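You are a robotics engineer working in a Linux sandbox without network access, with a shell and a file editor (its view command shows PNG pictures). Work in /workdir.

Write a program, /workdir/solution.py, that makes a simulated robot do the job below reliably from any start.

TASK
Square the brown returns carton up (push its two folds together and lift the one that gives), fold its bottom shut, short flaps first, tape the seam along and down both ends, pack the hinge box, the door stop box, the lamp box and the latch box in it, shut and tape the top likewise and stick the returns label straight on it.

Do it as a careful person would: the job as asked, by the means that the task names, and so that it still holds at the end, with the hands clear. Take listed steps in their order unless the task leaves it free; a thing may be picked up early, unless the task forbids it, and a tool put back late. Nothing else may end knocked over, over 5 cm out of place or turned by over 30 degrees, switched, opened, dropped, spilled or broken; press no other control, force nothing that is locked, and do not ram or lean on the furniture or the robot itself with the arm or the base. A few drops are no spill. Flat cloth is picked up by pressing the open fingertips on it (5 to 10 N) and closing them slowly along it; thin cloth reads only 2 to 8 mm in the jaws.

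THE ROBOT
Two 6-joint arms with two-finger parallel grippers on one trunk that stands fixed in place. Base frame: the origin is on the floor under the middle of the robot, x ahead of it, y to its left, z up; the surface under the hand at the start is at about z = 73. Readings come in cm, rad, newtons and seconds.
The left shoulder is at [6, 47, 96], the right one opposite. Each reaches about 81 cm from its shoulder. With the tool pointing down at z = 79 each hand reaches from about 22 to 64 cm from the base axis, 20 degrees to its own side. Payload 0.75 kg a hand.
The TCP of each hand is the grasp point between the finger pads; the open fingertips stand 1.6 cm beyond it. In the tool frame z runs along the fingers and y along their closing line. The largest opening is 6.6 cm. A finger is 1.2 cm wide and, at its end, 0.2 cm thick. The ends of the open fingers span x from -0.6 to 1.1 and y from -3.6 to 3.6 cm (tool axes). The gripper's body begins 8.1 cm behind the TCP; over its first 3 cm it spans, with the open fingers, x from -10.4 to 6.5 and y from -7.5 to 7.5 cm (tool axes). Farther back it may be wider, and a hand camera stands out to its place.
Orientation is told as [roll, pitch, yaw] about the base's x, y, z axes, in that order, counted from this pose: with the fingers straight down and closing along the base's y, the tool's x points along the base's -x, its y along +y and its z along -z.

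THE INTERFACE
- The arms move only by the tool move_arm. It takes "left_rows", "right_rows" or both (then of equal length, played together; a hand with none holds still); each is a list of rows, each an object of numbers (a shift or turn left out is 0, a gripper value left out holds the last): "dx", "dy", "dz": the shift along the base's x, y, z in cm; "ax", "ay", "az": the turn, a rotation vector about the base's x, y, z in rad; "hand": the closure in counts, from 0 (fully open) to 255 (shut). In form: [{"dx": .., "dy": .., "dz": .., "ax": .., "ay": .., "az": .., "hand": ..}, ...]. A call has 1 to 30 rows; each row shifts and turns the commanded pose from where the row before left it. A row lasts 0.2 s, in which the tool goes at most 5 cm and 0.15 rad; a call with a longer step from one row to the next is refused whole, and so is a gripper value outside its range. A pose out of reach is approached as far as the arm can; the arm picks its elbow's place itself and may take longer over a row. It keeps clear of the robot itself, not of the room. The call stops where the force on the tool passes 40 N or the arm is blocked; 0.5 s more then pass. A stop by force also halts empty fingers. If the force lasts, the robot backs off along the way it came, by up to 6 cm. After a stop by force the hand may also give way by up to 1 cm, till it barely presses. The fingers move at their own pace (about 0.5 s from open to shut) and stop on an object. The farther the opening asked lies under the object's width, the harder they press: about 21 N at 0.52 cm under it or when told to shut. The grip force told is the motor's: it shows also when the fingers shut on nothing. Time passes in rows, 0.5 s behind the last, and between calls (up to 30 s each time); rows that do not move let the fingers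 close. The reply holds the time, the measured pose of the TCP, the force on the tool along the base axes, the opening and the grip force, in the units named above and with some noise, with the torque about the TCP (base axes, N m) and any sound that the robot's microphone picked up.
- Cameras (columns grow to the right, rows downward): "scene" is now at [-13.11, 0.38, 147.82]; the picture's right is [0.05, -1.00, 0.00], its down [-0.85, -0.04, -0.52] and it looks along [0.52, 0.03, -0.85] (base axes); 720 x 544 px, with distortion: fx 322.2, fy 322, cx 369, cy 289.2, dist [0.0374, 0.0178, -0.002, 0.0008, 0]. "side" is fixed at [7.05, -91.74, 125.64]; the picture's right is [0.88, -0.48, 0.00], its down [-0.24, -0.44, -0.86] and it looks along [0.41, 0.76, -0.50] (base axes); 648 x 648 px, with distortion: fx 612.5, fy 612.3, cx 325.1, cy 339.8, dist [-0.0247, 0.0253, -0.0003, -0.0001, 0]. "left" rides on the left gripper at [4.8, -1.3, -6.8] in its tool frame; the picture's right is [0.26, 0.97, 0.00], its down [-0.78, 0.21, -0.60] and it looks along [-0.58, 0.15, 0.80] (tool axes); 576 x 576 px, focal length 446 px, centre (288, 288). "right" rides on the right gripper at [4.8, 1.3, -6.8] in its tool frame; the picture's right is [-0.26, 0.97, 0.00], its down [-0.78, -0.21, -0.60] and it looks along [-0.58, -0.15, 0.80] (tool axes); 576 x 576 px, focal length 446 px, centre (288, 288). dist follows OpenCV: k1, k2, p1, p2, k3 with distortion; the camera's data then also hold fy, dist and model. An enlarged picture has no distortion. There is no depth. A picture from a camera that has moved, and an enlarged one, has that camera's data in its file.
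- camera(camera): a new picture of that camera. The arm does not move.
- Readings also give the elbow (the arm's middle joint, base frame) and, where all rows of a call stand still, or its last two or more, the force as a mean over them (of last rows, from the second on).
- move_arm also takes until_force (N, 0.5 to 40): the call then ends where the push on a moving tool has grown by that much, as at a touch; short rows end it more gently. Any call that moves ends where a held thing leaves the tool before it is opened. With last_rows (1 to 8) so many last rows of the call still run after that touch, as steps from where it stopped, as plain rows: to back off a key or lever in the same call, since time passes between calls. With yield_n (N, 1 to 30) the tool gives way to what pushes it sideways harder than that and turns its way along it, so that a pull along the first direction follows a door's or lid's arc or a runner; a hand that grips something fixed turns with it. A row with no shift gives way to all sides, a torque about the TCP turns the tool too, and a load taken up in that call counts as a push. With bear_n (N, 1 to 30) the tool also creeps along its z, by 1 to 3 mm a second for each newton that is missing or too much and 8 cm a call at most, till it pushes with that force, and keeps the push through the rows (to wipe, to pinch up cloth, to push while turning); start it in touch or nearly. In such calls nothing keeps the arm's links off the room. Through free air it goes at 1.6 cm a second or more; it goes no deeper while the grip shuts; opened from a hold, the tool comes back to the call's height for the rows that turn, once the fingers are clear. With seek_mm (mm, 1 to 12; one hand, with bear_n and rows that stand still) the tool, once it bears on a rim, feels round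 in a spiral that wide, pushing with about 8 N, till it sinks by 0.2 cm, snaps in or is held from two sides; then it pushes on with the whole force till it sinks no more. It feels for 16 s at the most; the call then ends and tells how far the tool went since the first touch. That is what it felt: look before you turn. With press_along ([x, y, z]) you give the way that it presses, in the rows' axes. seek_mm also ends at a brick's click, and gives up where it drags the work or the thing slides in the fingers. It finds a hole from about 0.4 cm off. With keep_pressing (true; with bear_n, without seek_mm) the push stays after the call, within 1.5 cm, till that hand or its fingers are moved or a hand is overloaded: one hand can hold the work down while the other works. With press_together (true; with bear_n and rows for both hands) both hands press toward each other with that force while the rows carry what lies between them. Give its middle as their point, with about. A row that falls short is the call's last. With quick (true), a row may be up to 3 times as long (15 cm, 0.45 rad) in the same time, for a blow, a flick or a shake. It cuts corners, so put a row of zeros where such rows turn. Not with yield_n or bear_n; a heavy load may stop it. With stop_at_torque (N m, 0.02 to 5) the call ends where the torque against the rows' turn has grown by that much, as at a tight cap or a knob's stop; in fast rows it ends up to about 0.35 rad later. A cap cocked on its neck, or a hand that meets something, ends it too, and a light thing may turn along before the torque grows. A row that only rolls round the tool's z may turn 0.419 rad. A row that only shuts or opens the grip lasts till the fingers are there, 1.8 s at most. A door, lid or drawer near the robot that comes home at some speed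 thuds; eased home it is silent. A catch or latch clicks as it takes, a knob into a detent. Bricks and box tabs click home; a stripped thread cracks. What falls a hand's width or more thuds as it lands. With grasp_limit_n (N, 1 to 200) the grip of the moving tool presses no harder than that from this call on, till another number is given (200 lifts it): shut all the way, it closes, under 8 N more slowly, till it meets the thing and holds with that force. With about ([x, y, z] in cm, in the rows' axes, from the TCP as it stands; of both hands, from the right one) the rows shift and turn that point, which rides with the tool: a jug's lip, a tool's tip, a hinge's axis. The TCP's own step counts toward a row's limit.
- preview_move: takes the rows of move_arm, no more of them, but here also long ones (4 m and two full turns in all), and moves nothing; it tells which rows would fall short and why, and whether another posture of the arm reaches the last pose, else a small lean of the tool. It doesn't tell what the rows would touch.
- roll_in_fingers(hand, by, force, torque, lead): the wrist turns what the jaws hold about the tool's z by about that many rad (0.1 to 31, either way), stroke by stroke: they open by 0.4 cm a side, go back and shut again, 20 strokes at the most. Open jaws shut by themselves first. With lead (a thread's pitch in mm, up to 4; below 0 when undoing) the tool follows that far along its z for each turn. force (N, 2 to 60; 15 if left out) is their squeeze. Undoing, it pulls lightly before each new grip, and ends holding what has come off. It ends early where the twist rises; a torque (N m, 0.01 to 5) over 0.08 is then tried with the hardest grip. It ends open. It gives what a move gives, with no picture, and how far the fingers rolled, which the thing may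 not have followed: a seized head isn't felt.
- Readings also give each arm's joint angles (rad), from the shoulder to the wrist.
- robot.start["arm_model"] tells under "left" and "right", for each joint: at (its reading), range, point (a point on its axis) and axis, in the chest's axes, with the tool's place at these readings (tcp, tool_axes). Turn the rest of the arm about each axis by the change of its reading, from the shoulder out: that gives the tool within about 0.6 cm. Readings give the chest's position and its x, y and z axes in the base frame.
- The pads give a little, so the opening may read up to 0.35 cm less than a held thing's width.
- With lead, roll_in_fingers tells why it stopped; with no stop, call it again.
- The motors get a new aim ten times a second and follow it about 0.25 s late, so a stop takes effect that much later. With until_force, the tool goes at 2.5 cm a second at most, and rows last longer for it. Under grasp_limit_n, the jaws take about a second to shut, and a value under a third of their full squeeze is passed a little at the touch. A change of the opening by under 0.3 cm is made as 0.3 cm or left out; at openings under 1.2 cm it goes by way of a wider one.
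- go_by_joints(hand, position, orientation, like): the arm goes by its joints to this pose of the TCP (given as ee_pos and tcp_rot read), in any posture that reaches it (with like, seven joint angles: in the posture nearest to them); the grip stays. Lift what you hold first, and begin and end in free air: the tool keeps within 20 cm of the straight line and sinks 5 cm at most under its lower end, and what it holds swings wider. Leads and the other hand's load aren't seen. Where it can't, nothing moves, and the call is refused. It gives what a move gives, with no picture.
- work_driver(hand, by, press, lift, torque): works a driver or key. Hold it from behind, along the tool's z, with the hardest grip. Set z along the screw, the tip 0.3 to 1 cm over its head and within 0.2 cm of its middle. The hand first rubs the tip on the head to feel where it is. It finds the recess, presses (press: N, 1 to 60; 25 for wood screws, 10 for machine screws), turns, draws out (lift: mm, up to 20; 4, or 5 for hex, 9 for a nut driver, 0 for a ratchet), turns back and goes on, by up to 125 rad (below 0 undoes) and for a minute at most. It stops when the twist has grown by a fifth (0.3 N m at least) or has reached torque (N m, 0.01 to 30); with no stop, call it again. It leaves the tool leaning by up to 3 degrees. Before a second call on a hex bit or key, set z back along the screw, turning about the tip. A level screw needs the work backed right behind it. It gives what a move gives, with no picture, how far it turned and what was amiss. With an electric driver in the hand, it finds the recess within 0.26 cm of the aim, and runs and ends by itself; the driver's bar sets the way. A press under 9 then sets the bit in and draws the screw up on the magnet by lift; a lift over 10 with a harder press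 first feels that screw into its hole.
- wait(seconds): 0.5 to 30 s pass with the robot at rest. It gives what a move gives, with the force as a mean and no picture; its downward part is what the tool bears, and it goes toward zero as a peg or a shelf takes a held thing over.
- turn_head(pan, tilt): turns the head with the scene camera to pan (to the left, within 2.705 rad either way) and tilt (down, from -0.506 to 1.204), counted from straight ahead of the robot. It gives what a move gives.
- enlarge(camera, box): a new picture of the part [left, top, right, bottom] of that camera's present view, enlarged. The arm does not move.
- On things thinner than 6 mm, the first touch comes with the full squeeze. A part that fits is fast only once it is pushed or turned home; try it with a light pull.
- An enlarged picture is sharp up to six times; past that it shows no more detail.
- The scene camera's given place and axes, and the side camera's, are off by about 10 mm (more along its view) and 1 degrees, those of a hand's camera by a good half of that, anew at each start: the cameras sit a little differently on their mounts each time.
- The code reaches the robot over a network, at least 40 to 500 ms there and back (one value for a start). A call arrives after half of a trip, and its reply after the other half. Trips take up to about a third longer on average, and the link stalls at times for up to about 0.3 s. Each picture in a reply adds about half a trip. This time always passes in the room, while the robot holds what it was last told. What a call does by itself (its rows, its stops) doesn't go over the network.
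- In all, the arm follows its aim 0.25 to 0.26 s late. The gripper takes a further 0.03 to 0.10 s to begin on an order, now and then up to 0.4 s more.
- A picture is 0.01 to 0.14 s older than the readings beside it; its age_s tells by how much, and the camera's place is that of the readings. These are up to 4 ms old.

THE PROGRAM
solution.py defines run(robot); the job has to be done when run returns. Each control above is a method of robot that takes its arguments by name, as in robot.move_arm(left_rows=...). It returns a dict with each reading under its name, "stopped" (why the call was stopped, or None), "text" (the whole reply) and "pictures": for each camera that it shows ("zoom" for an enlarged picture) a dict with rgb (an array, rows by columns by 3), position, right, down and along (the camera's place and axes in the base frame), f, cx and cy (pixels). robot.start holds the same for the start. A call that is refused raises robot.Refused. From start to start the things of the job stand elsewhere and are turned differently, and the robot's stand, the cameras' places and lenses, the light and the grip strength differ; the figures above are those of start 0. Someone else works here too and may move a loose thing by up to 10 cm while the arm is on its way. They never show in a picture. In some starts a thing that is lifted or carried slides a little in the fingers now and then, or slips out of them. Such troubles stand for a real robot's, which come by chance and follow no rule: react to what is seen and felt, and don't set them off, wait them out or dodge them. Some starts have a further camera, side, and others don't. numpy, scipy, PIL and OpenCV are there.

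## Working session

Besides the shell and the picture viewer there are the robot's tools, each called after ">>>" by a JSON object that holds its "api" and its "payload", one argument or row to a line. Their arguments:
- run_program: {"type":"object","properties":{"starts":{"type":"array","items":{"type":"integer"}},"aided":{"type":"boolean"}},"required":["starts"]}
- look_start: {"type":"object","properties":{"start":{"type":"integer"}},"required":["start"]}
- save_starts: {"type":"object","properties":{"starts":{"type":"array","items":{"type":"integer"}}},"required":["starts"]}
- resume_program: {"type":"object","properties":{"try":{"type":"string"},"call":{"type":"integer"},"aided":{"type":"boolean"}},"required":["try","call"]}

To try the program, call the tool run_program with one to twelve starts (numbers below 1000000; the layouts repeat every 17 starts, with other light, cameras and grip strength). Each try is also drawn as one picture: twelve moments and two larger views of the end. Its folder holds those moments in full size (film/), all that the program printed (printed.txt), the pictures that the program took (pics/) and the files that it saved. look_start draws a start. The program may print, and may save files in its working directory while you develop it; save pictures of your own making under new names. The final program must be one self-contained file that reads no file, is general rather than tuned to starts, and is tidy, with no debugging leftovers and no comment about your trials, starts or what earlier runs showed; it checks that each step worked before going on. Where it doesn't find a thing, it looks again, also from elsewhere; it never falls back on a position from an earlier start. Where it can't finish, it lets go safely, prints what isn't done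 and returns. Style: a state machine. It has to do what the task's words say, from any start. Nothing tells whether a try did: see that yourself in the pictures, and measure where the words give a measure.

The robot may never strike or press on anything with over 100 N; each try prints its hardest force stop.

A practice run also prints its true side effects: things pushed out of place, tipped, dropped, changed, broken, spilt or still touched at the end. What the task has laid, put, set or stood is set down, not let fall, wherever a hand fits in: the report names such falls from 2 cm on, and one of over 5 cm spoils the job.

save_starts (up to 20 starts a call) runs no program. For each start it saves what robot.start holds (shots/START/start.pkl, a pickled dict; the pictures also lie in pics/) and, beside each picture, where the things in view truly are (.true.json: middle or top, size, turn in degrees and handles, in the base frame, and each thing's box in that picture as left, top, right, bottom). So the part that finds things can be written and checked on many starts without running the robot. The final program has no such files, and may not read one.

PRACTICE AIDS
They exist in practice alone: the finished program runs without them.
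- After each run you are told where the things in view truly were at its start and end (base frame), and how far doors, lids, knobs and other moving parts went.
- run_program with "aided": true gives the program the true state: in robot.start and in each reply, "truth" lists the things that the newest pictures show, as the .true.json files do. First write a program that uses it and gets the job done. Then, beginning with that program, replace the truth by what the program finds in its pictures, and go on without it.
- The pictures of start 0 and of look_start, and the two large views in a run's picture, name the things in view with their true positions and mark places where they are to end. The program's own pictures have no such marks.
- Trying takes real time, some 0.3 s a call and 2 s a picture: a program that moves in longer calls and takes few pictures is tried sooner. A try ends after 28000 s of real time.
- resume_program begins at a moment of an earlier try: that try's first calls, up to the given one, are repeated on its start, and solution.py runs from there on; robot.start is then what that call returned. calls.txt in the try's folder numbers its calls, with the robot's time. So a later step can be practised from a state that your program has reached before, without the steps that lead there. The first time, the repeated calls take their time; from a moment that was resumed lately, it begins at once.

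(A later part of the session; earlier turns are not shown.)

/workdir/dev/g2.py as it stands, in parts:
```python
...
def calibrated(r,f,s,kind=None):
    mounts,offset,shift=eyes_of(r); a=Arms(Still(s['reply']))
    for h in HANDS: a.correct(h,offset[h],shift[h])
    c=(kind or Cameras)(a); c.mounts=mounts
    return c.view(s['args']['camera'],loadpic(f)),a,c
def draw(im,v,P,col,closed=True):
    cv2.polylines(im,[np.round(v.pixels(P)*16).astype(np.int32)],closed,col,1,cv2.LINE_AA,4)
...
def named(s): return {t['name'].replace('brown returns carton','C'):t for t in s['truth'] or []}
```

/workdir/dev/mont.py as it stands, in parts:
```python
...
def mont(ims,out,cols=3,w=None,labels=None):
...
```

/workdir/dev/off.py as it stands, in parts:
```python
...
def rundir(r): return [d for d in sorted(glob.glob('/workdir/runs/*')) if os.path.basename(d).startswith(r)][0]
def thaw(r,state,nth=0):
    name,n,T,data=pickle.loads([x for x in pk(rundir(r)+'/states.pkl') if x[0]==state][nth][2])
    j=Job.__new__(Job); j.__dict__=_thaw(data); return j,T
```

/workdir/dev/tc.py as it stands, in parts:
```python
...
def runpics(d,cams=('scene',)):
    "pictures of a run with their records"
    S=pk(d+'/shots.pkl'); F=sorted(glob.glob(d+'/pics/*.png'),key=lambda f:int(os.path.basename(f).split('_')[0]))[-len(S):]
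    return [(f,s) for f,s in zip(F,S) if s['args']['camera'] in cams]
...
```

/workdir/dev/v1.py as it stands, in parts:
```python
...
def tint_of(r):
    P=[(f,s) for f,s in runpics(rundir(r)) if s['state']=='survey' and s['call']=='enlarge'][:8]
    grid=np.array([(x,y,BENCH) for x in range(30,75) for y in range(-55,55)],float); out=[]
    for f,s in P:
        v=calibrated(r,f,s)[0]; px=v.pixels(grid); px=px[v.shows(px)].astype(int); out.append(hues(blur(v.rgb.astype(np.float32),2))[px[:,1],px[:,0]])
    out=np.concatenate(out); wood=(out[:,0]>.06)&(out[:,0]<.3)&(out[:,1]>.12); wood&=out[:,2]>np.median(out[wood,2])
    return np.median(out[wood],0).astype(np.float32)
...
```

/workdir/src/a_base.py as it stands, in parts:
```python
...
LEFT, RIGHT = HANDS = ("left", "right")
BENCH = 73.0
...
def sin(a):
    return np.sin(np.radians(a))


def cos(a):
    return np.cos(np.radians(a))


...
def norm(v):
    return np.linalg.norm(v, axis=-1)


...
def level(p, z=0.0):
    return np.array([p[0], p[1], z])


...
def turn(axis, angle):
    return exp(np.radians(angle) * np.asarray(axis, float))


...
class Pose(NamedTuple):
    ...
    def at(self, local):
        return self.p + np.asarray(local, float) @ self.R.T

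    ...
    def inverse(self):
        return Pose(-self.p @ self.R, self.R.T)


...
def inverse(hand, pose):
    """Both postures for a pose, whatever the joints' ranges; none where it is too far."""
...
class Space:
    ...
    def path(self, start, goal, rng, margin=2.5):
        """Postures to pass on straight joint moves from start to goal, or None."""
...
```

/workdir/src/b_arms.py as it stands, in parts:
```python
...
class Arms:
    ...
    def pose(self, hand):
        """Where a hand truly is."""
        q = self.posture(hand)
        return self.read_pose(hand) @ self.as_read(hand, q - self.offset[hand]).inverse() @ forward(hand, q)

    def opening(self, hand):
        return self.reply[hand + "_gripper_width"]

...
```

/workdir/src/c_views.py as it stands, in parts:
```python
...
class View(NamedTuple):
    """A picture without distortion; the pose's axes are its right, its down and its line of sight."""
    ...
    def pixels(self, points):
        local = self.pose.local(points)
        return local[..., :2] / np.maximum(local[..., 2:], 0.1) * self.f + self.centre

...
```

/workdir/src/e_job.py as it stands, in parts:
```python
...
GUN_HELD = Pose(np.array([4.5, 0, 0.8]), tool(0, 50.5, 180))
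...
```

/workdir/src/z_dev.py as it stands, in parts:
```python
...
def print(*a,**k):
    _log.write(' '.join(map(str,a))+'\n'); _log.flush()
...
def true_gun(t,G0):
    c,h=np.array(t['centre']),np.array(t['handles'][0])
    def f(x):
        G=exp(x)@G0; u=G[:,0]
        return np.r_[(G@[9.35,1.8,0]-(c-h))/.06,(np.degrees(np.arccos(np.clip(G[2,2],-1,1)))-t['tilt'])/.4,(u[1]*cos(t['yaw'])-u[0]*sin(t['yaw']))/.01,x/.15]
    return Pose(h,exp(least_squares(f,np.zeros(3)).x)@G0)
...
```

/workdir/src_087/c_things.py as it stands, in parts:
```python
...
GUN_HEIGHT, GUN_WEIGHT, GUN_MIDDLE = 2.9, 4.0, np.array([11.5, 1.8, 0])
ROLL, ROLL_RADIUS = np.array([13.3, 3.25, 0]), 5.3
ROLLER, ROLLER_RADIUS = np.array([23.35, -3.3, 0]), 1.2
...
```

```bash
cd /workdir; cat src/f_job.py; cat dev/v1.py dev/v2.py dev/g2.py
```

```text
SQUEEZE = Pose(np.array([0, -4.5, -5.3]), np.eye(3))


class Turning(Work):
    """Turns the taped carton over in two quarter turns."""

    def end_hold(self, hand, twist, gap=0.0):
        """A hand's fingertips square on its end wall, in the frame between the two hands."""
        sign, az = (-1, 0) if hand == LEFT else (1, 180)
        return tip(sign * (LONG / 2 + CARD + gap) * X, turn(X, twist) @ tool(az, 84))

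    def lying(self, carton):
        return carton.but(x=PINCH_X, roll=-90)

    def quarter_turn(self, carton):
        """The frames between the hands from where the carton stands to where it lies."""
        start, end = carton.lid @ SQUEEZE, self.lying(carton).lid @ SQUEEZE
        return [start] + [start.toward(end, f).shifted(6 * Z) for f in np.linspace(0, 1, 7)] + [end]

    def best_twist(self, hand, way):
        """The room that a hand has on the way in its best twist, and that twist."""
        blocks, best = self.others(), (-99, 0)
        for twist in (75, 90, 45, 0, -30):
            poses = [way[0] @ self.end_hold(hand, twist, 3)] + [f @ self.end_hold(hand, twist) for f in way]
            best = max(best, (self.arms.room(hand, poses + [poses[-1].back(3)], blocks, 4), twist))
            if best[0] > 1.5:
                break
        return best

    def turning_room(self, carton):
        way = self.quarter_turn(carton)
        rim = way[0].local(outline(carton.blocks()))
        return min(gap_between(np.concatenate([f.at(rim) for f in way]), self.others() + FURNITURE[1:]),
                   *(self.best_twist(hand, way)[0] for hand in HANDS))

    def lay_on_side(self):
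        """Both hands take the carton between them and lay it down with its open end toward the robot."""
        arms, carton = self.arms, self.look(place=5, yaw=10)
        places = [carton.but(x=43.5, y=self.home.y + aside, yaw=yaw) for yaw in (-86, -92) for aside in (2, -1, 5)]
        goal = self.best("turn the carton", places, self.turning_room, enough=1.3)
        if self.turning_room(carton) < min(self.turning_room(goal), 1.3) - 0.7 and not carton.lies_at(goal, 1, 3):
            self.shove(goal)
            return self.lay_on_side
        way = self.quarter_turn(carton)
        twist = {hand: self.best_twist(hand, way)[1] for hand in HANDS}
        for hand in HANDS:
            arms.grip(hand, 4)
            self.travel(hand, [way[0] @ self.end_hold(hand, twist[hand], 3)]
                        + [f @ self.end_hold(hand, twist[hand]) for f in way])
        self.unmoved()
        way = self.quarter_turn(self.carton)
        arms.reach(**{hand: way[0] @ self.end_hold(hand, twist[hand], 0.8) for hand in HANDS})
        arms.carry_between([way[0]] * 9, 7)
        if abs(norm(arms.pose(LEFT).p - arms.pose(RIGHT).p) - LONG - 2 * CARD - 3.2) > 1.8:
            raise Trouble("the carton is not between the hands")
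        arms.carry_between(way[:1] + between(way[0], way[1:-1], 0.8, 0.09), 7)
        self.carton, self.stage = self.lying(self.carton).turned_over(), PACKING
        down = Pose(level(arms.middle(), way[-1].p[2] - 0.7), way[-1].R)
        arms.carry_between([Pose(arms.middle(), down.R).toward(down, f) for f in np.linspace(0, 1, 12)], 7)
        arms.glide(**{hand: arms.pose(hand).back(4) for hand in HANDS})
        self.park()
        return self.set_upright

    def lift_by_flap(self, carton, skew, roll):
        """The right hand's way from before the upper flap of the lying carton to where it has stood the carton up."""
        def edge(c):
            return Pose(c.flap(FAR).at((0, FLAP / 2, 0)), c.pose.R)

        stood = carton.but(roll=0, far=0).at_place_of(self.home)
        start, end = edge(carton), edge(stood)
        pinch = tip(start.p + 2.6 * carton.m, tool(carton.yaw + 90 + skew, 90, roll))
        held = start.inverse() @ pinch.turned(carton.e, -15, pinch.p)
        turning = [(start.toward(end, f), edge(carton.toward(stood, f)).p[2]) for f in np.linspace(0.15, 1, 7)]
        hang = [Pose(level(pose.p, height + 2.8), pose.R) @ held for pose, height in turning]
        return [(start @ held).back(5), start @ held] + hang + [end @ held]

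    def best_lift(self, carton):
        blocks, best = self.others(), (-99, None)
        for skew, roll in itertools.product((-15, -30, 0, -45), (-90, 90)):
            way = self.lift_by_flap(carton, skew, roll)
            best = max(best, (self.arms.room(RIGHT, way, blocks, 4) - 1, way), key=lambda b: b[0])
            if best[0] > 1.5:
                break
        return best

    def set_upright(self):
        """Pinches the upper flap, lets the carton hang by it and sets it down with its open end up."""
        arms, carton = self.arms, self.look(place=5, yaw=10, roll=15, flaps=10)
        if abs(carton.roll - 90) > 20:
            raise Trouble("the carton does not lie on its side")
        room, way = self.best_lift(carton)
        if room < -1.8:
            raise Trouble("there is no room to stand the carton up")
        arms.grip(RIGHT, 4)
        self.travel(RIGHT, way)
        self.unmoved()
        arms.reach(right=way[1])
        if arms.grip(RIGHT, 0) < 0.05:
            raise Trouble("the upper flap is not in the fingers")
        arms.glide(right=way[2:-1], step=1.5, twist=0.07)
        arms.reach(right=way[-1], step=0.7)
        self.carton = carton.but(roll=0).at_place_of(self.home)
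        arms.grip(RIGHT, 4)
        arms.rise(RIGHT, 6)
        self.park(RIGHT)
        if abs(self.look(place=4, yaw=10, roll=10, flaps=15).roll) > 10:
            raise Trouble("the carton does not stand upright")
        return self.pack


SLOTS = ((0.7, 1, 5), (-6.6, 1, 28), (-6.6, -1, 28), (0.7, -1, 5))
SLOT_ROLL, BOX_GRIP = 16, 10


class Packing(Work):
    """Packs the boxes with the right hand; the left one brings them within its reach."""

    @property
    def due(self):
        return next(name for name in BOXES if name not in self.packed)

    def box_grasp(self, box, flip, tilt, along=0.0):
        foot = box.pose.p[2] - box.half[2]
        up = max(2.4 if foot < BENCH + 0.2 else 2.9, 2 * box.half[2] - 1.8)
        return Pose(level(box.pose.at(along * X), foot + up), tool(azimuth(box.pose.R[:, 0]) + flip, tilt))

    def grasp_room(self, hand, grasp):
        blocks = self.others(self.due) + self.carton.blocks()
        return self.arms.room(hand, [grasp.shifted(8 * Z), grasp], blocks, self.box_opening())

    def box_opening(self):
        return min(2 * self.boxes[self.due].half[1] + 1.8, JAW)

    def right_grasp(self, box):
        """The room for the right hand's better grasp of a box, and that grasp."""
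        grasps = [self.box_grasp(box, flip, SLOTS[len(self.packed)][2]) for flip in (0, 180)]
        return max(((self.grasp_room(RIGHT, grasp), grasp) for grasp in grasps), key=lambda b: b[0])

    def pack(self):
        if len(self.packed) == len(BOXES):
            self.park()
            self.stage = TOP
            return self.fold_short_flaps
        if not self.look(place=3, yaw=8, flaps=8).lies_at(self.home, 3.5, 10):
            return self.take_far_flap
        if max(self.carton.near, self.carton.far) > 3.5:
            return self.spread_flap
        box = self.boxes[self.due] = self.eyes.box(self.due, self.boxes[self.due])
        return self.stow if self.right_grasp(box)[0] > 0.5 else self.hand_over

    def pick_box(self, hand, grasp):
        arms, name = self.arms, self.due
        box = self.boxes[name]
        arms.grip(hand, self.box_opening())
        self.travel(hand, [grasp.shifted(8 * Z), grasp])
        if norm(self.eyes.box(name, box).pose.p - box.pose.p) > 0.8:
            raise Trouble(f"the {name} has been moved")
        arms.reach(**{hand: grasp.shifted(3.5 * Z)})
        arms.reach(**{hand: grasp}, step=1)
        if abs(arms.grip(hand, 0, BOX_GRIP) - 2 * box.half[1] + 0.15) > 0.5:
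            raise Trouble(f"the {name} is not in the fingers")
        arms.carry(hand, [*grasp.local(box.pose.p), 3.5])
        self.box_taken = grasp
        arms.glide(**{hand: grasp.shifted(8 * Z)}, step=1.5)

    def put_box(self, hand, pose, gap):
        arms = self.arms
        if arms.opening(hand) < 2 * self.boxes[self.due].half[1] - 0.7:
            raise Trouble(f"the {self.due} has slipped out")
        arms.glide(**{hand: pose.shifted(Z)}, step=1.2, until_force=22)
        arms.settle(hand)
        arms.glide(**{hand: Push(pose, -2 * Z)}, step=0.4)
        arms.grip(hand, arms.opening(hand) + gap)
        arms.carry(hand)

    def put_box_back(self, hand):
        self.travel(hand, [self.box_taken.shifted(7 * Z), self.box_taken], self.due, gently=True)
        self.put_box(hand, self.box_taken, 2)
        self.arms.glide(**{hand: self.box_taken.shifted(8 * Z)})

    def hand_over(self):
        """Sets the box down between the tray and the carton, where the right hand can take it as it needs to."""
        arms, name = self.arms, self.due
        box = self.boxes[name]

        def leant(lean, *how):
            grasp = self.box_grasp(box, *how)
            return grasp.turned(box.pose.R[:, 0], lean, grasp.p)

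        hand, lean, *how = self.best(
            f"take the {name}", list(itertools.product(HANDS, (0, 9, -9), (0, 180), (22, 10, 0, 36), (0, 1, -1))),
            lambda o: self.grasp_room(o[0], leant(*o[1:])), lambda o: abs(o[1]) / 20 + abs(o[4]) / 4 + abs(o[3] - 22) / 100, 0.8)
        held, blocks = box.pose.inverse() @ leant(0, *how), self.others(name) + self.carton.blocks()
        spots = [block((x, y, BENCH + box.half[2]), 2 * box.half, az - how[0] + (0 if hand == LEFT else 180))
                 for x in np.arange(32, 48, 2.5) for y in np.arange(-9, 12, 2.5) for az in (-60, -85, -110)]
        spot = self.best(f"set the {name} down", [s for s in spots if gap_between(outline([s]), blocks) > 1.5],
                         lambda s: min(self.grasp_room(hand, s.pose @ held), self.right_grasp(s)[0]),
                         lambda s: 0.03 * norm(s.pose.p[:2] - (34, 0)), 1.5)
        put = spot.pose @ held
        self.pick_box(hand, leant(lean, *how))
        self.travel(hand, [put.shifted(7 * Z), put], name, gently=True)
        self.put_box(hand, put, 2)
        self.boxes[name] = spot
        arms.glide(**{hand: put.shifted(8 * Z)})
        self.park(hand)
        return self.pack

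    def way_in(self, box, grasp):
        """The right hand's way down between the flaps: it leans, so that its body stays in the middle."""
        carton, (along, side, tilt) = self.carton, SLOTS[len(self.packed)]
        R = turn(carton.e, side * SLOT_ROLL) @ tool(carton.yaw + 180, tilt)
        up = grasp.p[2] - box.pose.p[2] + box.half[2]
        height = BENCH + 2 * CARD + up * cos(SLOT_ROLL) + box.half[1] * sin(SLOT_ROLL)
        seat = Pose(level(carton.pose.p + along * carton.e + 9.4 * (R[:, 2] @ carton.m) * carton.m, height), R)
        edges = np.array([carton.flap(f).at((0, FLAP / 2, 0)) for f in (NEAR, FAR)]).mean(0)
        off = (edges - carton.pose.p) @ carton.m
        low, high = np.sort([seat.at((3, y, -8.1))[2] for y in (-7.5, 7.5)])
        steps = ((0, BENCH + 22 + up - height), (0.8, edges[2] + 1.2 - low), (0.8, edges[2] - 1.3 - low),
                 (-0.8, edges[2] + 1 - high), (-0.8, edges[2] - 1.3 - high))
        return [seat.shifted((off + side * aside) * carton.m + rise * Z) for aside, rise in steps] + [seat]

    def stow(self):
        arms, name = self.arms, self.due
        box = self.boxes[name]
        grasp = self.right_grasp(box)[1]
        self.pick_box(RIGHT, grasp)
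        self.travel(RIGHT, self.way_in(box, grasp), name, gently=True)
        self.look(place=3, yaw=8, flaps=6)
        way = self.way_in(box, grasp)
        arms.reach(right=way[0])
        arms.glide(right=way[1:-1], step=1.2, until_force=22)
        self.put_box(RIGHT, way[-1], 1.3)
        arms.glide(right=way[-2::-1], step=1.5)
        self.packed.append(name)
        del self.boxes[name]
        return self.pack


LABEL_ACROSS, LABEL_BITE = -3.9, 1.5
FACE = CARD / 2 + 0.1


class Labelling(Work):
    """Peels the label with the left hand, lays it on the near top flap and presses it on."""

    def label_poses(self, skew, roll):
        """The left hand pinching the label's free edge on the feeder, and holding it over its place."""
        R = tool(0, 58, roll) @ turn(Y, skew)
        bite = (LABEL_BITE - LABEL[0] / 2) * X
        return self.label @ tip(bite, R), self.carton.lid @ tip(bite + (-0.3, LABEL_ACROSS, FACE + 1.2), R)

    def label_room(self, option):
        pinch, lay = self.label_poses(*option)
        blocks = self.others("label")
        return min(self.arms.room(LEFT, [pinch.back(4), pinch.back(2), pinch.shifted(12 * Z)], blocks + self.carton.blocks(), 3),
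                   self.arms.room(LEFT, [lay.shifted(10 * Z), lay, lay.shifted(-5 * self.carton.e)], blocks, 0))

    def peel_label(self):
        arms = self.arms
        self.label = self.eyes.label(self.label)
        self.label_grasp = self.best("take the label", list(itertools.product((0, 15, -15, 30, -30), (90, -90))),
                                     self.label_room, lambda option: abs(option[0]) / 60, 1)
        pinch, _ = self.label_poses(*self.label_grasp)
        before = pinch.shifted(-4 * self.label.R[:, 0] + 1.5 * Z)
        arms.grip(LEFT, 3)
        self.travel(LEFT, [before, pinch, pinch.shifted(12 * Z)])
        arms.reach(left=pinch.shifted(-2.5 * self.label.R[:, 0]))
        arms.reach(left=pinch, step=0.7)
        arms.grip(LEFT, 0)
        arms.glide(left=pinch.shifted(12 * Z), step=0.5)
        arms.carry(LEFT, [(0, 0, 5, 4.5), (0, 0, 9, 4.5)])
        self.label_off = True
        return self.lay_label

    def dab(self, s, t, z=0.0):
        return tip(self.carton.lid.at((s, LABEL_ACROSS + t, FACE + z)), tool(self.carton.yaw + 180, 8))

    def lay_label(self):
        """The right hand pins the label's far end down before the left one lets go of the near end."""
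        arms = self.arms
        lay = self.label_poses(*self.label_grasp)[1]
        self.travel(LEFT, [lay.shifted(11 * Z), lay], "label", gently=True)
        e = self.look(place=3, yaw=8).e
        lay = self.label_poses(*self.label_grasp)[1]
        arms.reach(left=lay.shifted(9 * Z))
        self.eyes.held_label(lay.shifted(9 * Z))
        arms.reach(left=lay, step=0.7)
        self.eyes.held_label(lay)
        arms.carry(LEFT)
        arms.grip(RIGHT, 0)
        self.travel(RIGHT, [self.dab(4, 0, 6), self.dab(4, 0)], "label")
        arms.reach(right=self.dab(4, 0, 1))
        arms.press(RIGHT, self.dab(4, 0), -7 * Z)
        arms.grip(LEFT, 1.7)
        arms.glide(left=lay.shifted(-5 * e + 0.5 * Z), step=0.5)
        arms.glide(left=lay.shifted(-10 * e + 8 * Z))
        arms.glide(right=self.dab(4, 0, 2))
        self.park(LEFT)
        return self.press_label

    def press_label(self):
        """Dabs the label on: along its middle first, and then along both edges."""
        arms = self.arms
        for opening, stations in ((0, (2, 0, -2, -4.5)), (5.2, (-4.5, -2.2, 0, 2.2, 4.5))):
            arms.grip(RIGHT, opening)
            for s in stations:
                arms.glide(right=[self.dab(s, 0, 1.5), self.dab(s, 0, 0.5)], step=1.5)
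                arms.press(RIGHT, self.dab(s, 0), -6 * Z)
                arms.glide(right=self.dab(s, 0, 1.5))
        arms.rise(RIGHT, 6)
        self.park()
        self.look(place=2, yaw=5)
        return None
# offline test of the carton fit on recorded pictures
import os; os.environ['EYES']='1'; os.environ['OMP_NUM_THREADS']='1'; os.environ['OPENBLAS_NUM_THREADS']='1'
exec(open('/workdir/dev/g2.py').read()); cv2.setNumThreads(1)
np.set_printoptions(precision=1)
import re
def tint_of(r):
    P=[(f,s) for f,s in runpics(rundir(r)) if s['state']=='survey' and s['call']=='enlarge'][:8]
    grid=np.array([(x,y,BENCH) for x in range(30,75) for y in range(-55,55)],float); out=[]
    for f,s in P:
        v=calibrated(r,f,s)[0]; px=v.pixels(grid); px=px[v.shows(px)].astype(int); out.append(hues(blur(v.rgb.astype(np.float32),2))[px[:,1],px[:,0]])
    out=np.concatenate(out); wood=(out[:,0]>.06)&(out[:,0]<.3)&(out[:,1]>.12); wood&=out[:,2]>np.median(out[wood,2])
    return np.median(out[wood],0).astype(np.float32)
def logged(r):
    out={}
    for l in open(rundir(r)+'/log.txt',errors='ignore'):
        m=re.match(r'\s+carton n=(\d+) (.*)',l)
        if m:
            x=list(map(float,re.findall(r'-?\d+\.?\d*',m[2]))); out[int(m[1])]=(Carton(*x[:13]),x[13])
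    return out
def both_balls(a): return [np.concatenate(p) for p in zip(a.balls(LEFT),a.balls(RIGHT))]
def cases(runs):
    for r in runs:
        L=logged(r); tint=tint_of(r)
        for f,s in runpics(rundir(r)):
            if s['n'] in L and s['call']=='enlarge': yield r,f,s,tint,*L[s['n']]
RUNS=[os.path.basename(d) for d in sorted(glob.glob('/workdir/runs/096*'))]
exec(open('/workdir/dev/v1.py').read())
rng=np.random.default_rng(1); E=[]; bad=[]; t0=time.process_time(); last=None; Q=[]
for k,(r,f,s,tint,c,up) in enumerate(cases(RUNS)):
    if (r,s['state'])==last or k%2 or r[-2:] in('12','13') and 400<s['n']<700: continue
    last=r,s['state']; v,a,_=calibrated(r,f,s)
    if s['state'].startswith('tape_'): a.carry(RIGHT,np.c_[GUN_HELD.inverse().at(GUN_BALLS[:,:3]),GUN_BALLS[:,3]])
    S=Sight(v,tint,both_balls(a)); F=CartonFit(S,rng); lying=c.corner<18 and abs(c.roll)>45
    d=np.array([3,3,6,0,4 if c.left<80 else 1.5,*[0 if lying else 12]*4,0,0,0,0.]); g=np.array(c)+rng.normal(size=13)*d*.6
    o=F.refine(g,d); e=np.array(o)-c; p=[x[0] for x in F.parts(np.array([o]),.3)]; pt=[x[0] for x in F.parts(np.array([c]),.3)]
    e[7:9]*=c.near<30; E.append(e[:9])
    if (abs(e[:9])>[.5,.5,1.5,9,2.5,6,6,12,12]).any():
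        print(r[9:],s['n'],s['state'],e[:9],f'up {up} fit {worth(*p):.0f} true {worth(*pt):.0f}',np.array(c[4:9]).round()); im=v.rgb.copy()
        m=cv2.resize(np.uint8(S.hidden)+2*np.uint8(S.orange&~S.hidden),im.shape[1::-1],interpolation=0); im[m==1]//=np.uint8([1,1,1]); im[m==1,2]=110; im[m==2,1]=0
        draw_carton(im,v,o); cv2.putText(im,f"{r[9:]} {s['n']}",(5,30),0,1.1,(255,255,0),2); bad.append(im)
E=np.array(E); np.set_printoptions(precision=2); print(len(E),(time.process_time()-t0)/len(E),'s\n',np.median(E,0),np.percentile(abs(E),[50,90],axis=0))
mont(bad[:12],'/workdir/v/a.png',4,450)
exec(open('/workdir/dev/tc.py').read())
sys.path.insert(0,'/workdir'); from mont import mont
class Still:
    def __init__(s,reply): s.start=reply
def eyes_of(r):
    "calibrated eyes of a run, worked out anew from its pictures"
    d=rundir(r); cache=d+'/cal.pkl'
    if not os.path.exists(cache):
        P=[(f,s) for f,s in runpics(d,('scene','left','right')) if s['state']=='survey']
        def view(f,s):
            a=Arms(Still(s['reply'])); return Cameras(a).view(s['args']['camera'],loadpic(f)),a
        tiles=[view(f,s)[0] for f,s in P if s['call']=='enlarge'][:8]
        marks=[grain_marks(t) for t in tiles]
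        places=np.concatenate([t.on_level(p,BENCH) for t,(p,_) in zip(tiles,marks)])
        _,once=np.unique((places[:,:2]/0.3).round(),axis=0,return_index=True)
        places,known=places[once],np.concatenate([d for _,d in marks])[once]; out=[]
        for f,s in P:
            h=s['args']['camera']
            if h in HANDS:
                v,a=view(f,s); m=match_grain(v,places,known)
                if m: out.append((h,a.posture(h),v._replace(rgb=None),*m))
        c=Cameras(a); c.lens=tiles[0]; c.adjust(tiles[0].pose,out)
        open(cache,'wb').write(_freeze((c.mounts,a.offset,a.shift)))
    return _thaw(open(cache,'rb').read())
def calibrated(r,f,s,kind=None):
    mounts,offset,shift=eyes_of(r); a=Arms(Still(s['reply']))
    for h in HANDS: a.correct(h,offset[h],shift[h])
    c=(kind or Cameras)(a); c.mounts=mounts
    return c.view(s['args']['camera'],loadpic(f)),a,c
def draw(im,v,P,col,closed=True):
    cv2.polylines(im,[np.round(v.pixels(P)*16).astype(np.int32)],closed,col,1,cv2.LINE_AA,4)
def draw_hand(im,v,a,h):
    p=a.pose(h); w=a.opening(h)/2
    for sg in(1,-1): draw(im,v,p.at([(2.7,sg*w,-5.3),(.6,sg*w,1.6),(-.6,sg*w,1.6),(-2.7,sg*w,-5.3)]),(255,255,0),False)
    draw(im,v,p.at([(3,7.5,-8.1),(3,-7.5,-8.1),(-3.6,-7.5,-8.1),(-3.6,7.5,-8.1)]),(255,0,255))
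def draw_carton(im,v,c,col=(0,255,255),up=0):
    for b in c.blocks(): draw(im,v,b.pose.at(np.c_[CORNERS*b.half[:2],np.zeros(4)])+up*Z,col)
def named(s): return {t['name'].replace('brown returns carton','C'):t for t in s['truth'] or []}
```

```bash
cd /workdir; cat dev/tc.py dev/off.py mont.py dev/mx.py; ls runs/097_start11/pics/*.png | tail -12; du -sh runs; df -h . | tail -1
```

```text
# true camera from the truth boxes of cuboid things
exec(open('/workdir/dev/off.py').read())
import json
from PIL import Image
def loadpic(path):
    c=json.load(open(path.replace('.png','.json')))
    for k in('position','right','down','along','dist'):
        if k in c: c[k]=np.array(c[k],float)
    c['rgb']=np.array(Image.open(path).convert('RGB')); return c
def cpose(c): return Pose(c['position'],Rotation.from_matrix(np.stack([c['right'],c['down'],c['along']],1)).as_matrix())
def cproj(c,x,P):
    L=(cpose(c)@Pose(x[:3],exp(x[3:]))).local(P); u,v=L[...,0]/L[...,2],L[...,1]/L[...,2]
    if 'dist' in c:
        k1,k2,p1,p2,k3=c['dist'];r2=u*u+v*v;g=1+k1*r2+k2*r2*r2
        u,v=u*g+2*p1*u*v+p2*(r2+2*u*u),v*g+p1*(r2+2*v*v)+2*p2*u*v
    return np.stack([c['f']*u+c['cx'],c.get('fy',c['f'])*v+c['cy']],-1)
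C8=np.array(list(itertools.product((-1,1),repeat=3)))
def runpics(d,cams=('scene',)):
    "pictures of a run with their records"
    S=pk(d+'/shots.pkl'); F=sorted(glob.glob(d+'/pics/*.png'),key=lambda f:int(os.path.basename(f).split('_')[0]))[-len(S):]
    return [(f,s) for f,s in zip(F,S) if s['args']['camera'] in cams]
if 0:
    np.set_printoptions(precision=2)
    for d in sorted(glob.glob('/workdir/runs/071*'))[:2]:
        rows=[]
        for f,s in runpics(d)[:12]:
            c=loadpic(f)
            for t in s['truth'] or []:
                if t['name'] in list(BOXES)+['returns label','spares tray','label feeder'] and 'box' in t and min(t['box'])>1 and t['box'][2]<718 and t['box'][3]<544:
                    rows.append((c,block(t['centre'],t['size'],t['yaw']),np.array(t['box']),t['name']))
        def res(x):
            out=[]
            for c,b,box,_ in rows:
                uv=cproj(c,x,b.pose.at(C8*b.half)); out.append(np.r_[uv.min(0),uv.max(0)]-box)
            return np.array(out)
        r=least_squares(lambda x:np.r_[res(x).ravel(),x[:3]/1,x[3:]/.02],np.zeros(6),loss='soft_l1')
        print(d,len(rows),r.x[:3],np.degrees(r.x[3:]))
        for row_,e in list(zip(rows,res(r.x)))[:14]: print('  ',row_[3],round(row_[0]['f']),e.round(1))
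# offline: load the program's modules with a stub robot
import glob,pickle,os,sys,tempfile
os.chdir(tempfile.mkdtemp())
exec(''.join(open(f).read() for f in sorted(glob.glob('/workdir/src/*.py')) if os.environ.get('EYES') or '/d_' not in f))
print=builtins.print
def shots(s):
    import json
    T={}
    for f in glob.glob(f'/workdir/shots/{s}/pics/*.true.json'):
        for t in json.load(open(f))['things']: T[t['name'].replace('brown returns carton','C')]=t
    return T
class Stub:
    class Refused(Exception): pass
    def __init__(s,n=0): s.start=pickle.load(open(f'/workdir/shots/{n}/start.pkl','rb'))
def pk(path):
    L=[]
    with open(path,'rb') as f:
        while True:
            try: L.append(pickle.load(f))
            except EOFError: return L
def rundir(r): return [d for d in sorted(glob.glob('/workdir/runs/*')) if os.path.basename(d).startswith(r)][0]
def thaw(r,state,nth=0):
    name,n,T,data=pickle.loads([x for x in pk(rundir(r)+'/states.pkl') if x[0]==state][nth][2])
    j=Job.__new__(Job); j.__dict__=_thaw(data); return j,T
import sys
from PIL import Image, ImageDraw
def mont(ims,out,cols=3,w=None,labels=None):
    ims=[Image.open(i).convert('RGB') if isinstance(i,str) else (i if isinstance(i,Image.Image) else Image.fromarray(i)) for i in ims]
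    if w: ims=[i.resize((w,int(i.height*w/i.width)),Image.LANCZOS) for i in ims]
    W=max(i.width for i in ims);H=max(i.height for i in ims)
    rows=(len(ims)+cols-1)//cols
    M=Image.new('RGB',(W*cols,H*rows))
    for k,i in enumerate(ims):
        M.paste(i,(k%cols*W,k//cols*H))
        if labels: ImageDraw.Draw(M).text((k%cols*W+3,k//cols*H+3),str(labels[k]),fill=(255,255,0))
    M.save(out)
if __name__=='__main__':
    out,cols,w=sys.argv[1],int(sys.argv[2]),int(sys.argv[3])
    mont(sys.argv[4:],out,cols,w or None,[a.split('/')[-1] for a in sys.argv[4:]])
# mx.py [RUN STATE [NTH]] : solution.py = src/* + dev/cfg.py; with RUN, prepared for resuming at that state. EYES=1 uses the real eyes
import sys,glob,pickle,os
fs=[f for f in sorted(glob.glob('/workdir/src/*.py')) if os.environ.get('EYES') or '/d_' not in f]
s=''.join(open(f).read() for f in fs)+open('/workdir/dev/cfg.py').read()
if len(sys.argv)>2:
    d=[d for d in sorted(glob.glob('/workdir/runs/*')) if os.path.basename(d).startswith(sys.argv[1])][0]; L=[]
    with open(d+'/states.pkl','rb') as f:
        while True:
            try: L.append(pickle.load(f))
            except EOFError: break
    name,n,b=[x for x in L if x[0]==sys.argv[2]][int(sys.argv[3]) if len(sys.argv)>3 else 0]
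    s+=f'\nRESUME={b!r}\n'; print('resume',os.path.basename(d),'call',n)
open('/workdir/solution.py','w').write(s); compile(s,'s','exec')
runs/097_start11/pics/349_zoom.png
runs/097_start11/pics/350_scene.png
runs/097_start11/pics/351_zoom.png
runs/097_start11/pics/352_scene.png
runs/097_start11/pics/356_zoom.png
runs/097_start11/pics/362_zoom.png
runs/097_start11/pics/363_right.png
runs/097_start11/pics/365_zoom.png
runs/097_start11/pics/366_right.png
3.7G	runs
/dev/vda        252G  5.4G   76G   7% /
```

```bash
cd /workdir; cat > /tmp/a.py <<'E'
exec(open('/workdir/dev/v1.py').read())
P=[(f,s) for f,s in runpics(rundir('096_start4'),('scene','right','left'))]
for i,(f,s) in enumerate(P):
    if s['state'] in('survey','fetch_gun','tape_right_end','tape_left_end','return_gun','check_tape','lay_label','peel_label','press_label') and (s['state']!='survey' or i>19): print(os.path.basename(f)[:-4],s['state'],end='; ')
E
python3 /tmp/a.py; python3 mont.py v/a.png 3 600 runs/097_start11/pics/{362_zoom,363_right,366_right}.png
```

```text
070_right survey; 072_scene survey; 073_zoom survey; 074_zoom survey; 075_scene survey; 076_zoom survey; 077_zoom survey; 078_zoom survey; 079_zoom survey; 080_zoom survey; 081_zoom survey; 414_zoom fetch_gun; 415_scene fetch_gun; 419_zoom fetch_gun; 427_zoom tape_right_end; 428_zoom tape_right_end; 433_zoom tape_right_end; 445_zoom tape_right_end; 447_zoom tape_right_end; 448_zoom tape_right_end; 459_zoom tape_left_end; 460_zoom tape_left_end; 464_zoom tape_left_end; 466_zoom tape_left_end; 468_zoom tape_left_end; 470_zoom tape_left_end; 483_zoom return_gun; 491_zoom return_gun; 492_zoom check_tape; 495_right check_tape; 808_zoom fetch_gun; 809_scene fetch_gun; 813_zoom fetch_gun; 821_zoom tape_right_end; 822_zoom tape_right_end; 824_zoom tape_right_end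; 833_zoom tape_right_end; 835_zoom tape_right_end; 836_zoom tape_right_end; 844_zoom tape_left_end; 845_zoom tape_left_end; 850_zoom tape_left_end; 852_zoom tape_left_end; 854_zoom tape_left_end; 856_zoom tape_left_end; 868_zoom return_gun; 877_zoom return_gun; 878_zoom check_tape; 882_right check_tape; 885_zoom peel_label; 895_zoom lay_label; 897_zoom lay_label; 899_zoom lay_label; 948_zoom press_label; 
```

View /workdir/v/a.png

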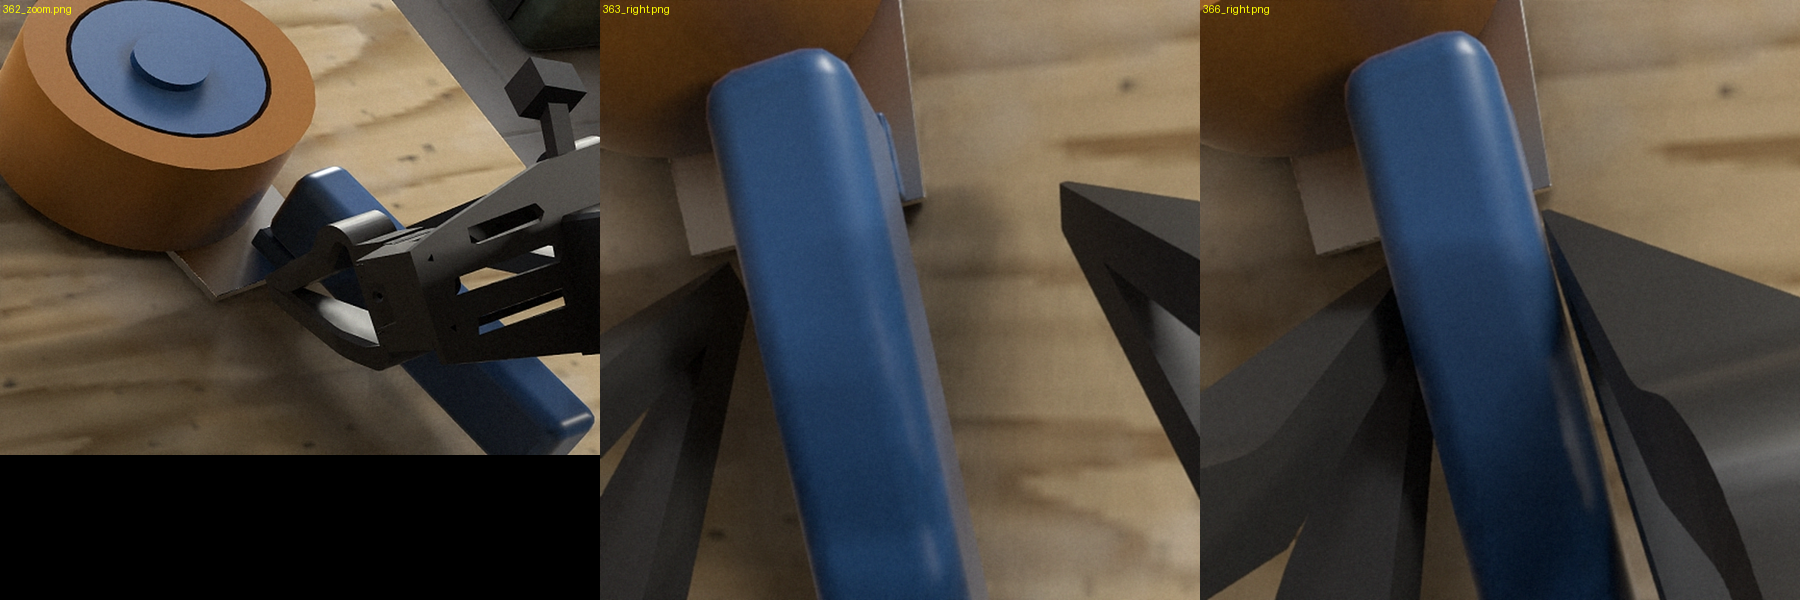

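```bash
cd /workdir; python3 mont.py v/a.png 4 480 runs/096_start4/pics/{414_zoom,428_zoom,433_zoom,445_zoom,447_zoom,460_zoom,464_zoom,466_zoom,468_zoom,470_zoom,483_zoom,492_zoom}.png
```

```text
(no output)
```

View /workdir/v/a.png

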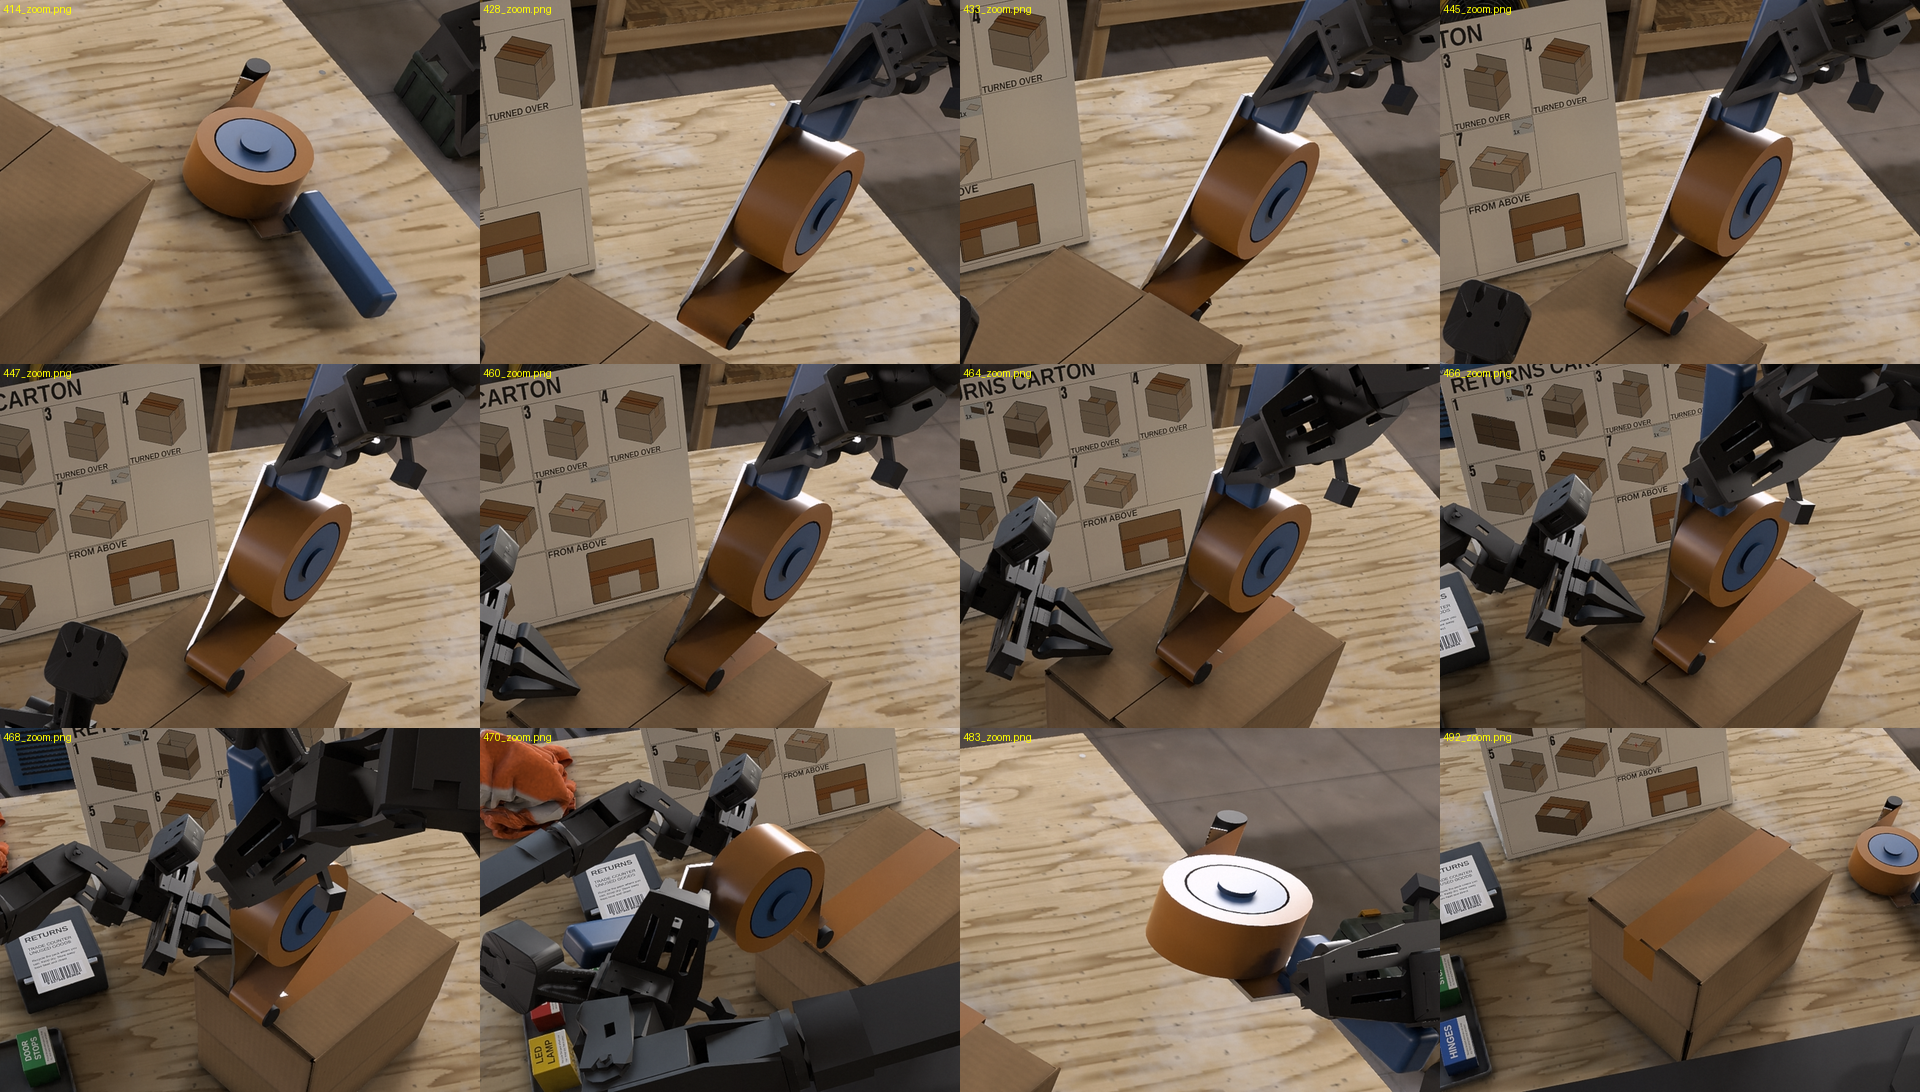

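```bash
cd /workdir; cat > dev/v3.py <<'E'
exec(open('/workdir/dev/v1.py').read())
def gun_cases(runs,states=('fetch_gun','tape_right_end','tape_left_end','return_gun','survey')):
    for r in runs:
        tint=tint_of(r); T0=thaw(r,'drag_flat')[1]['blue tape gun']
        for f,s in runpics(rundir(r)):
            if s['state'] not in states or s['call']!='enlarge': continue
            v,a,_=calibrated(r,f,s); t=named(s).get('blue tape gun'); held=s['state'] in('tape_right_end','tape_left_end','return_gun') and 1<a.opening(RIGHT)<3
            if t is None and held: continue
            t=t or T0
            G=true_gun(t,(a.pose(RIGHT)@GUN_HELD.inverse()).R) if held else Pose(level(t['handles'][0],BENCH+GUN_HEIGHT),turn(Z,t['yaw']))
            if norm(v.pixels(G.at((10.5,0,0)))-(360,273))>70: continue
            yield r,f,s,tint,v,a,G,held
def circle(c,r,w,n=40): 
    a=np.linspace(0,360,n,endpoint=False); return np.c_[c[0]+r*cos(a),c[1]+r*sin(a),np.full(n,w)]
E
cat > /tmp/a.py <<'E'
exec(open('/workdir/dev/v3.py').read())
ims=[]
C=list(gun_cases(['096_start4','096_start9']))
print(len(C),[(c[2]['n'],c[7]) for c in C])
for r,f,s,tint,v,a,G,held in [C[0],C[1],C[3],C[5],C[9],C[11]]:
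    k=2; im=cv2.resize(v.rgb,None,fx=k,fy=k,interpolation=cv2.INTER_CUBIC); V=View(im,v.pose,v.f*k,(v.centre+.5)*k-.5)
    for c,rad,w in((ROLL,5.3,2.5),(ROLL,5.3,-2.5),(ROLL,3.7,2.5),(ROLLER,1.2,2.7),(ROLLER,1.2,-2.7)): draw(im,V,G.at(circle(c,rad,w)),(0,255,0))
    for w in(1.6,-1.6): draw(im,V,G.at([(-6,-1,w),(6,-1,w),(6,1,w),(-6,1,w)]),(255,255,0))
    p=V.pixels(G.at((9.5,0,0))).astype(int); ims.append(im[max(p[1]-500,0):p[1]+480,max(p[0]-380,0):p[0]+380])
mont(ims,'/workdir/v/a.png',3,640)
E
python3 /tmp/a.py
```

```text
43 [(369, False), (374, False), (401, True), (413, True), (417, True), (419, True), (421, True), (423, True), (442, False), (748, False), (753, False), (773, True), (775, True), (785, True), (789, True), (791, True), (793, True), (795, True), (62, False), (270, False), (275, False), (286, True), (296, True), (298, True), (308, True), (312, True), (314, True), (316, True), (318, True), (331, True), (338, False), (644, False), (649, False), (660, True), (669, True), (671, True), (680, True), (684, True), (686, True), (688, True), (690, True), (702, True), (709, False)]
```

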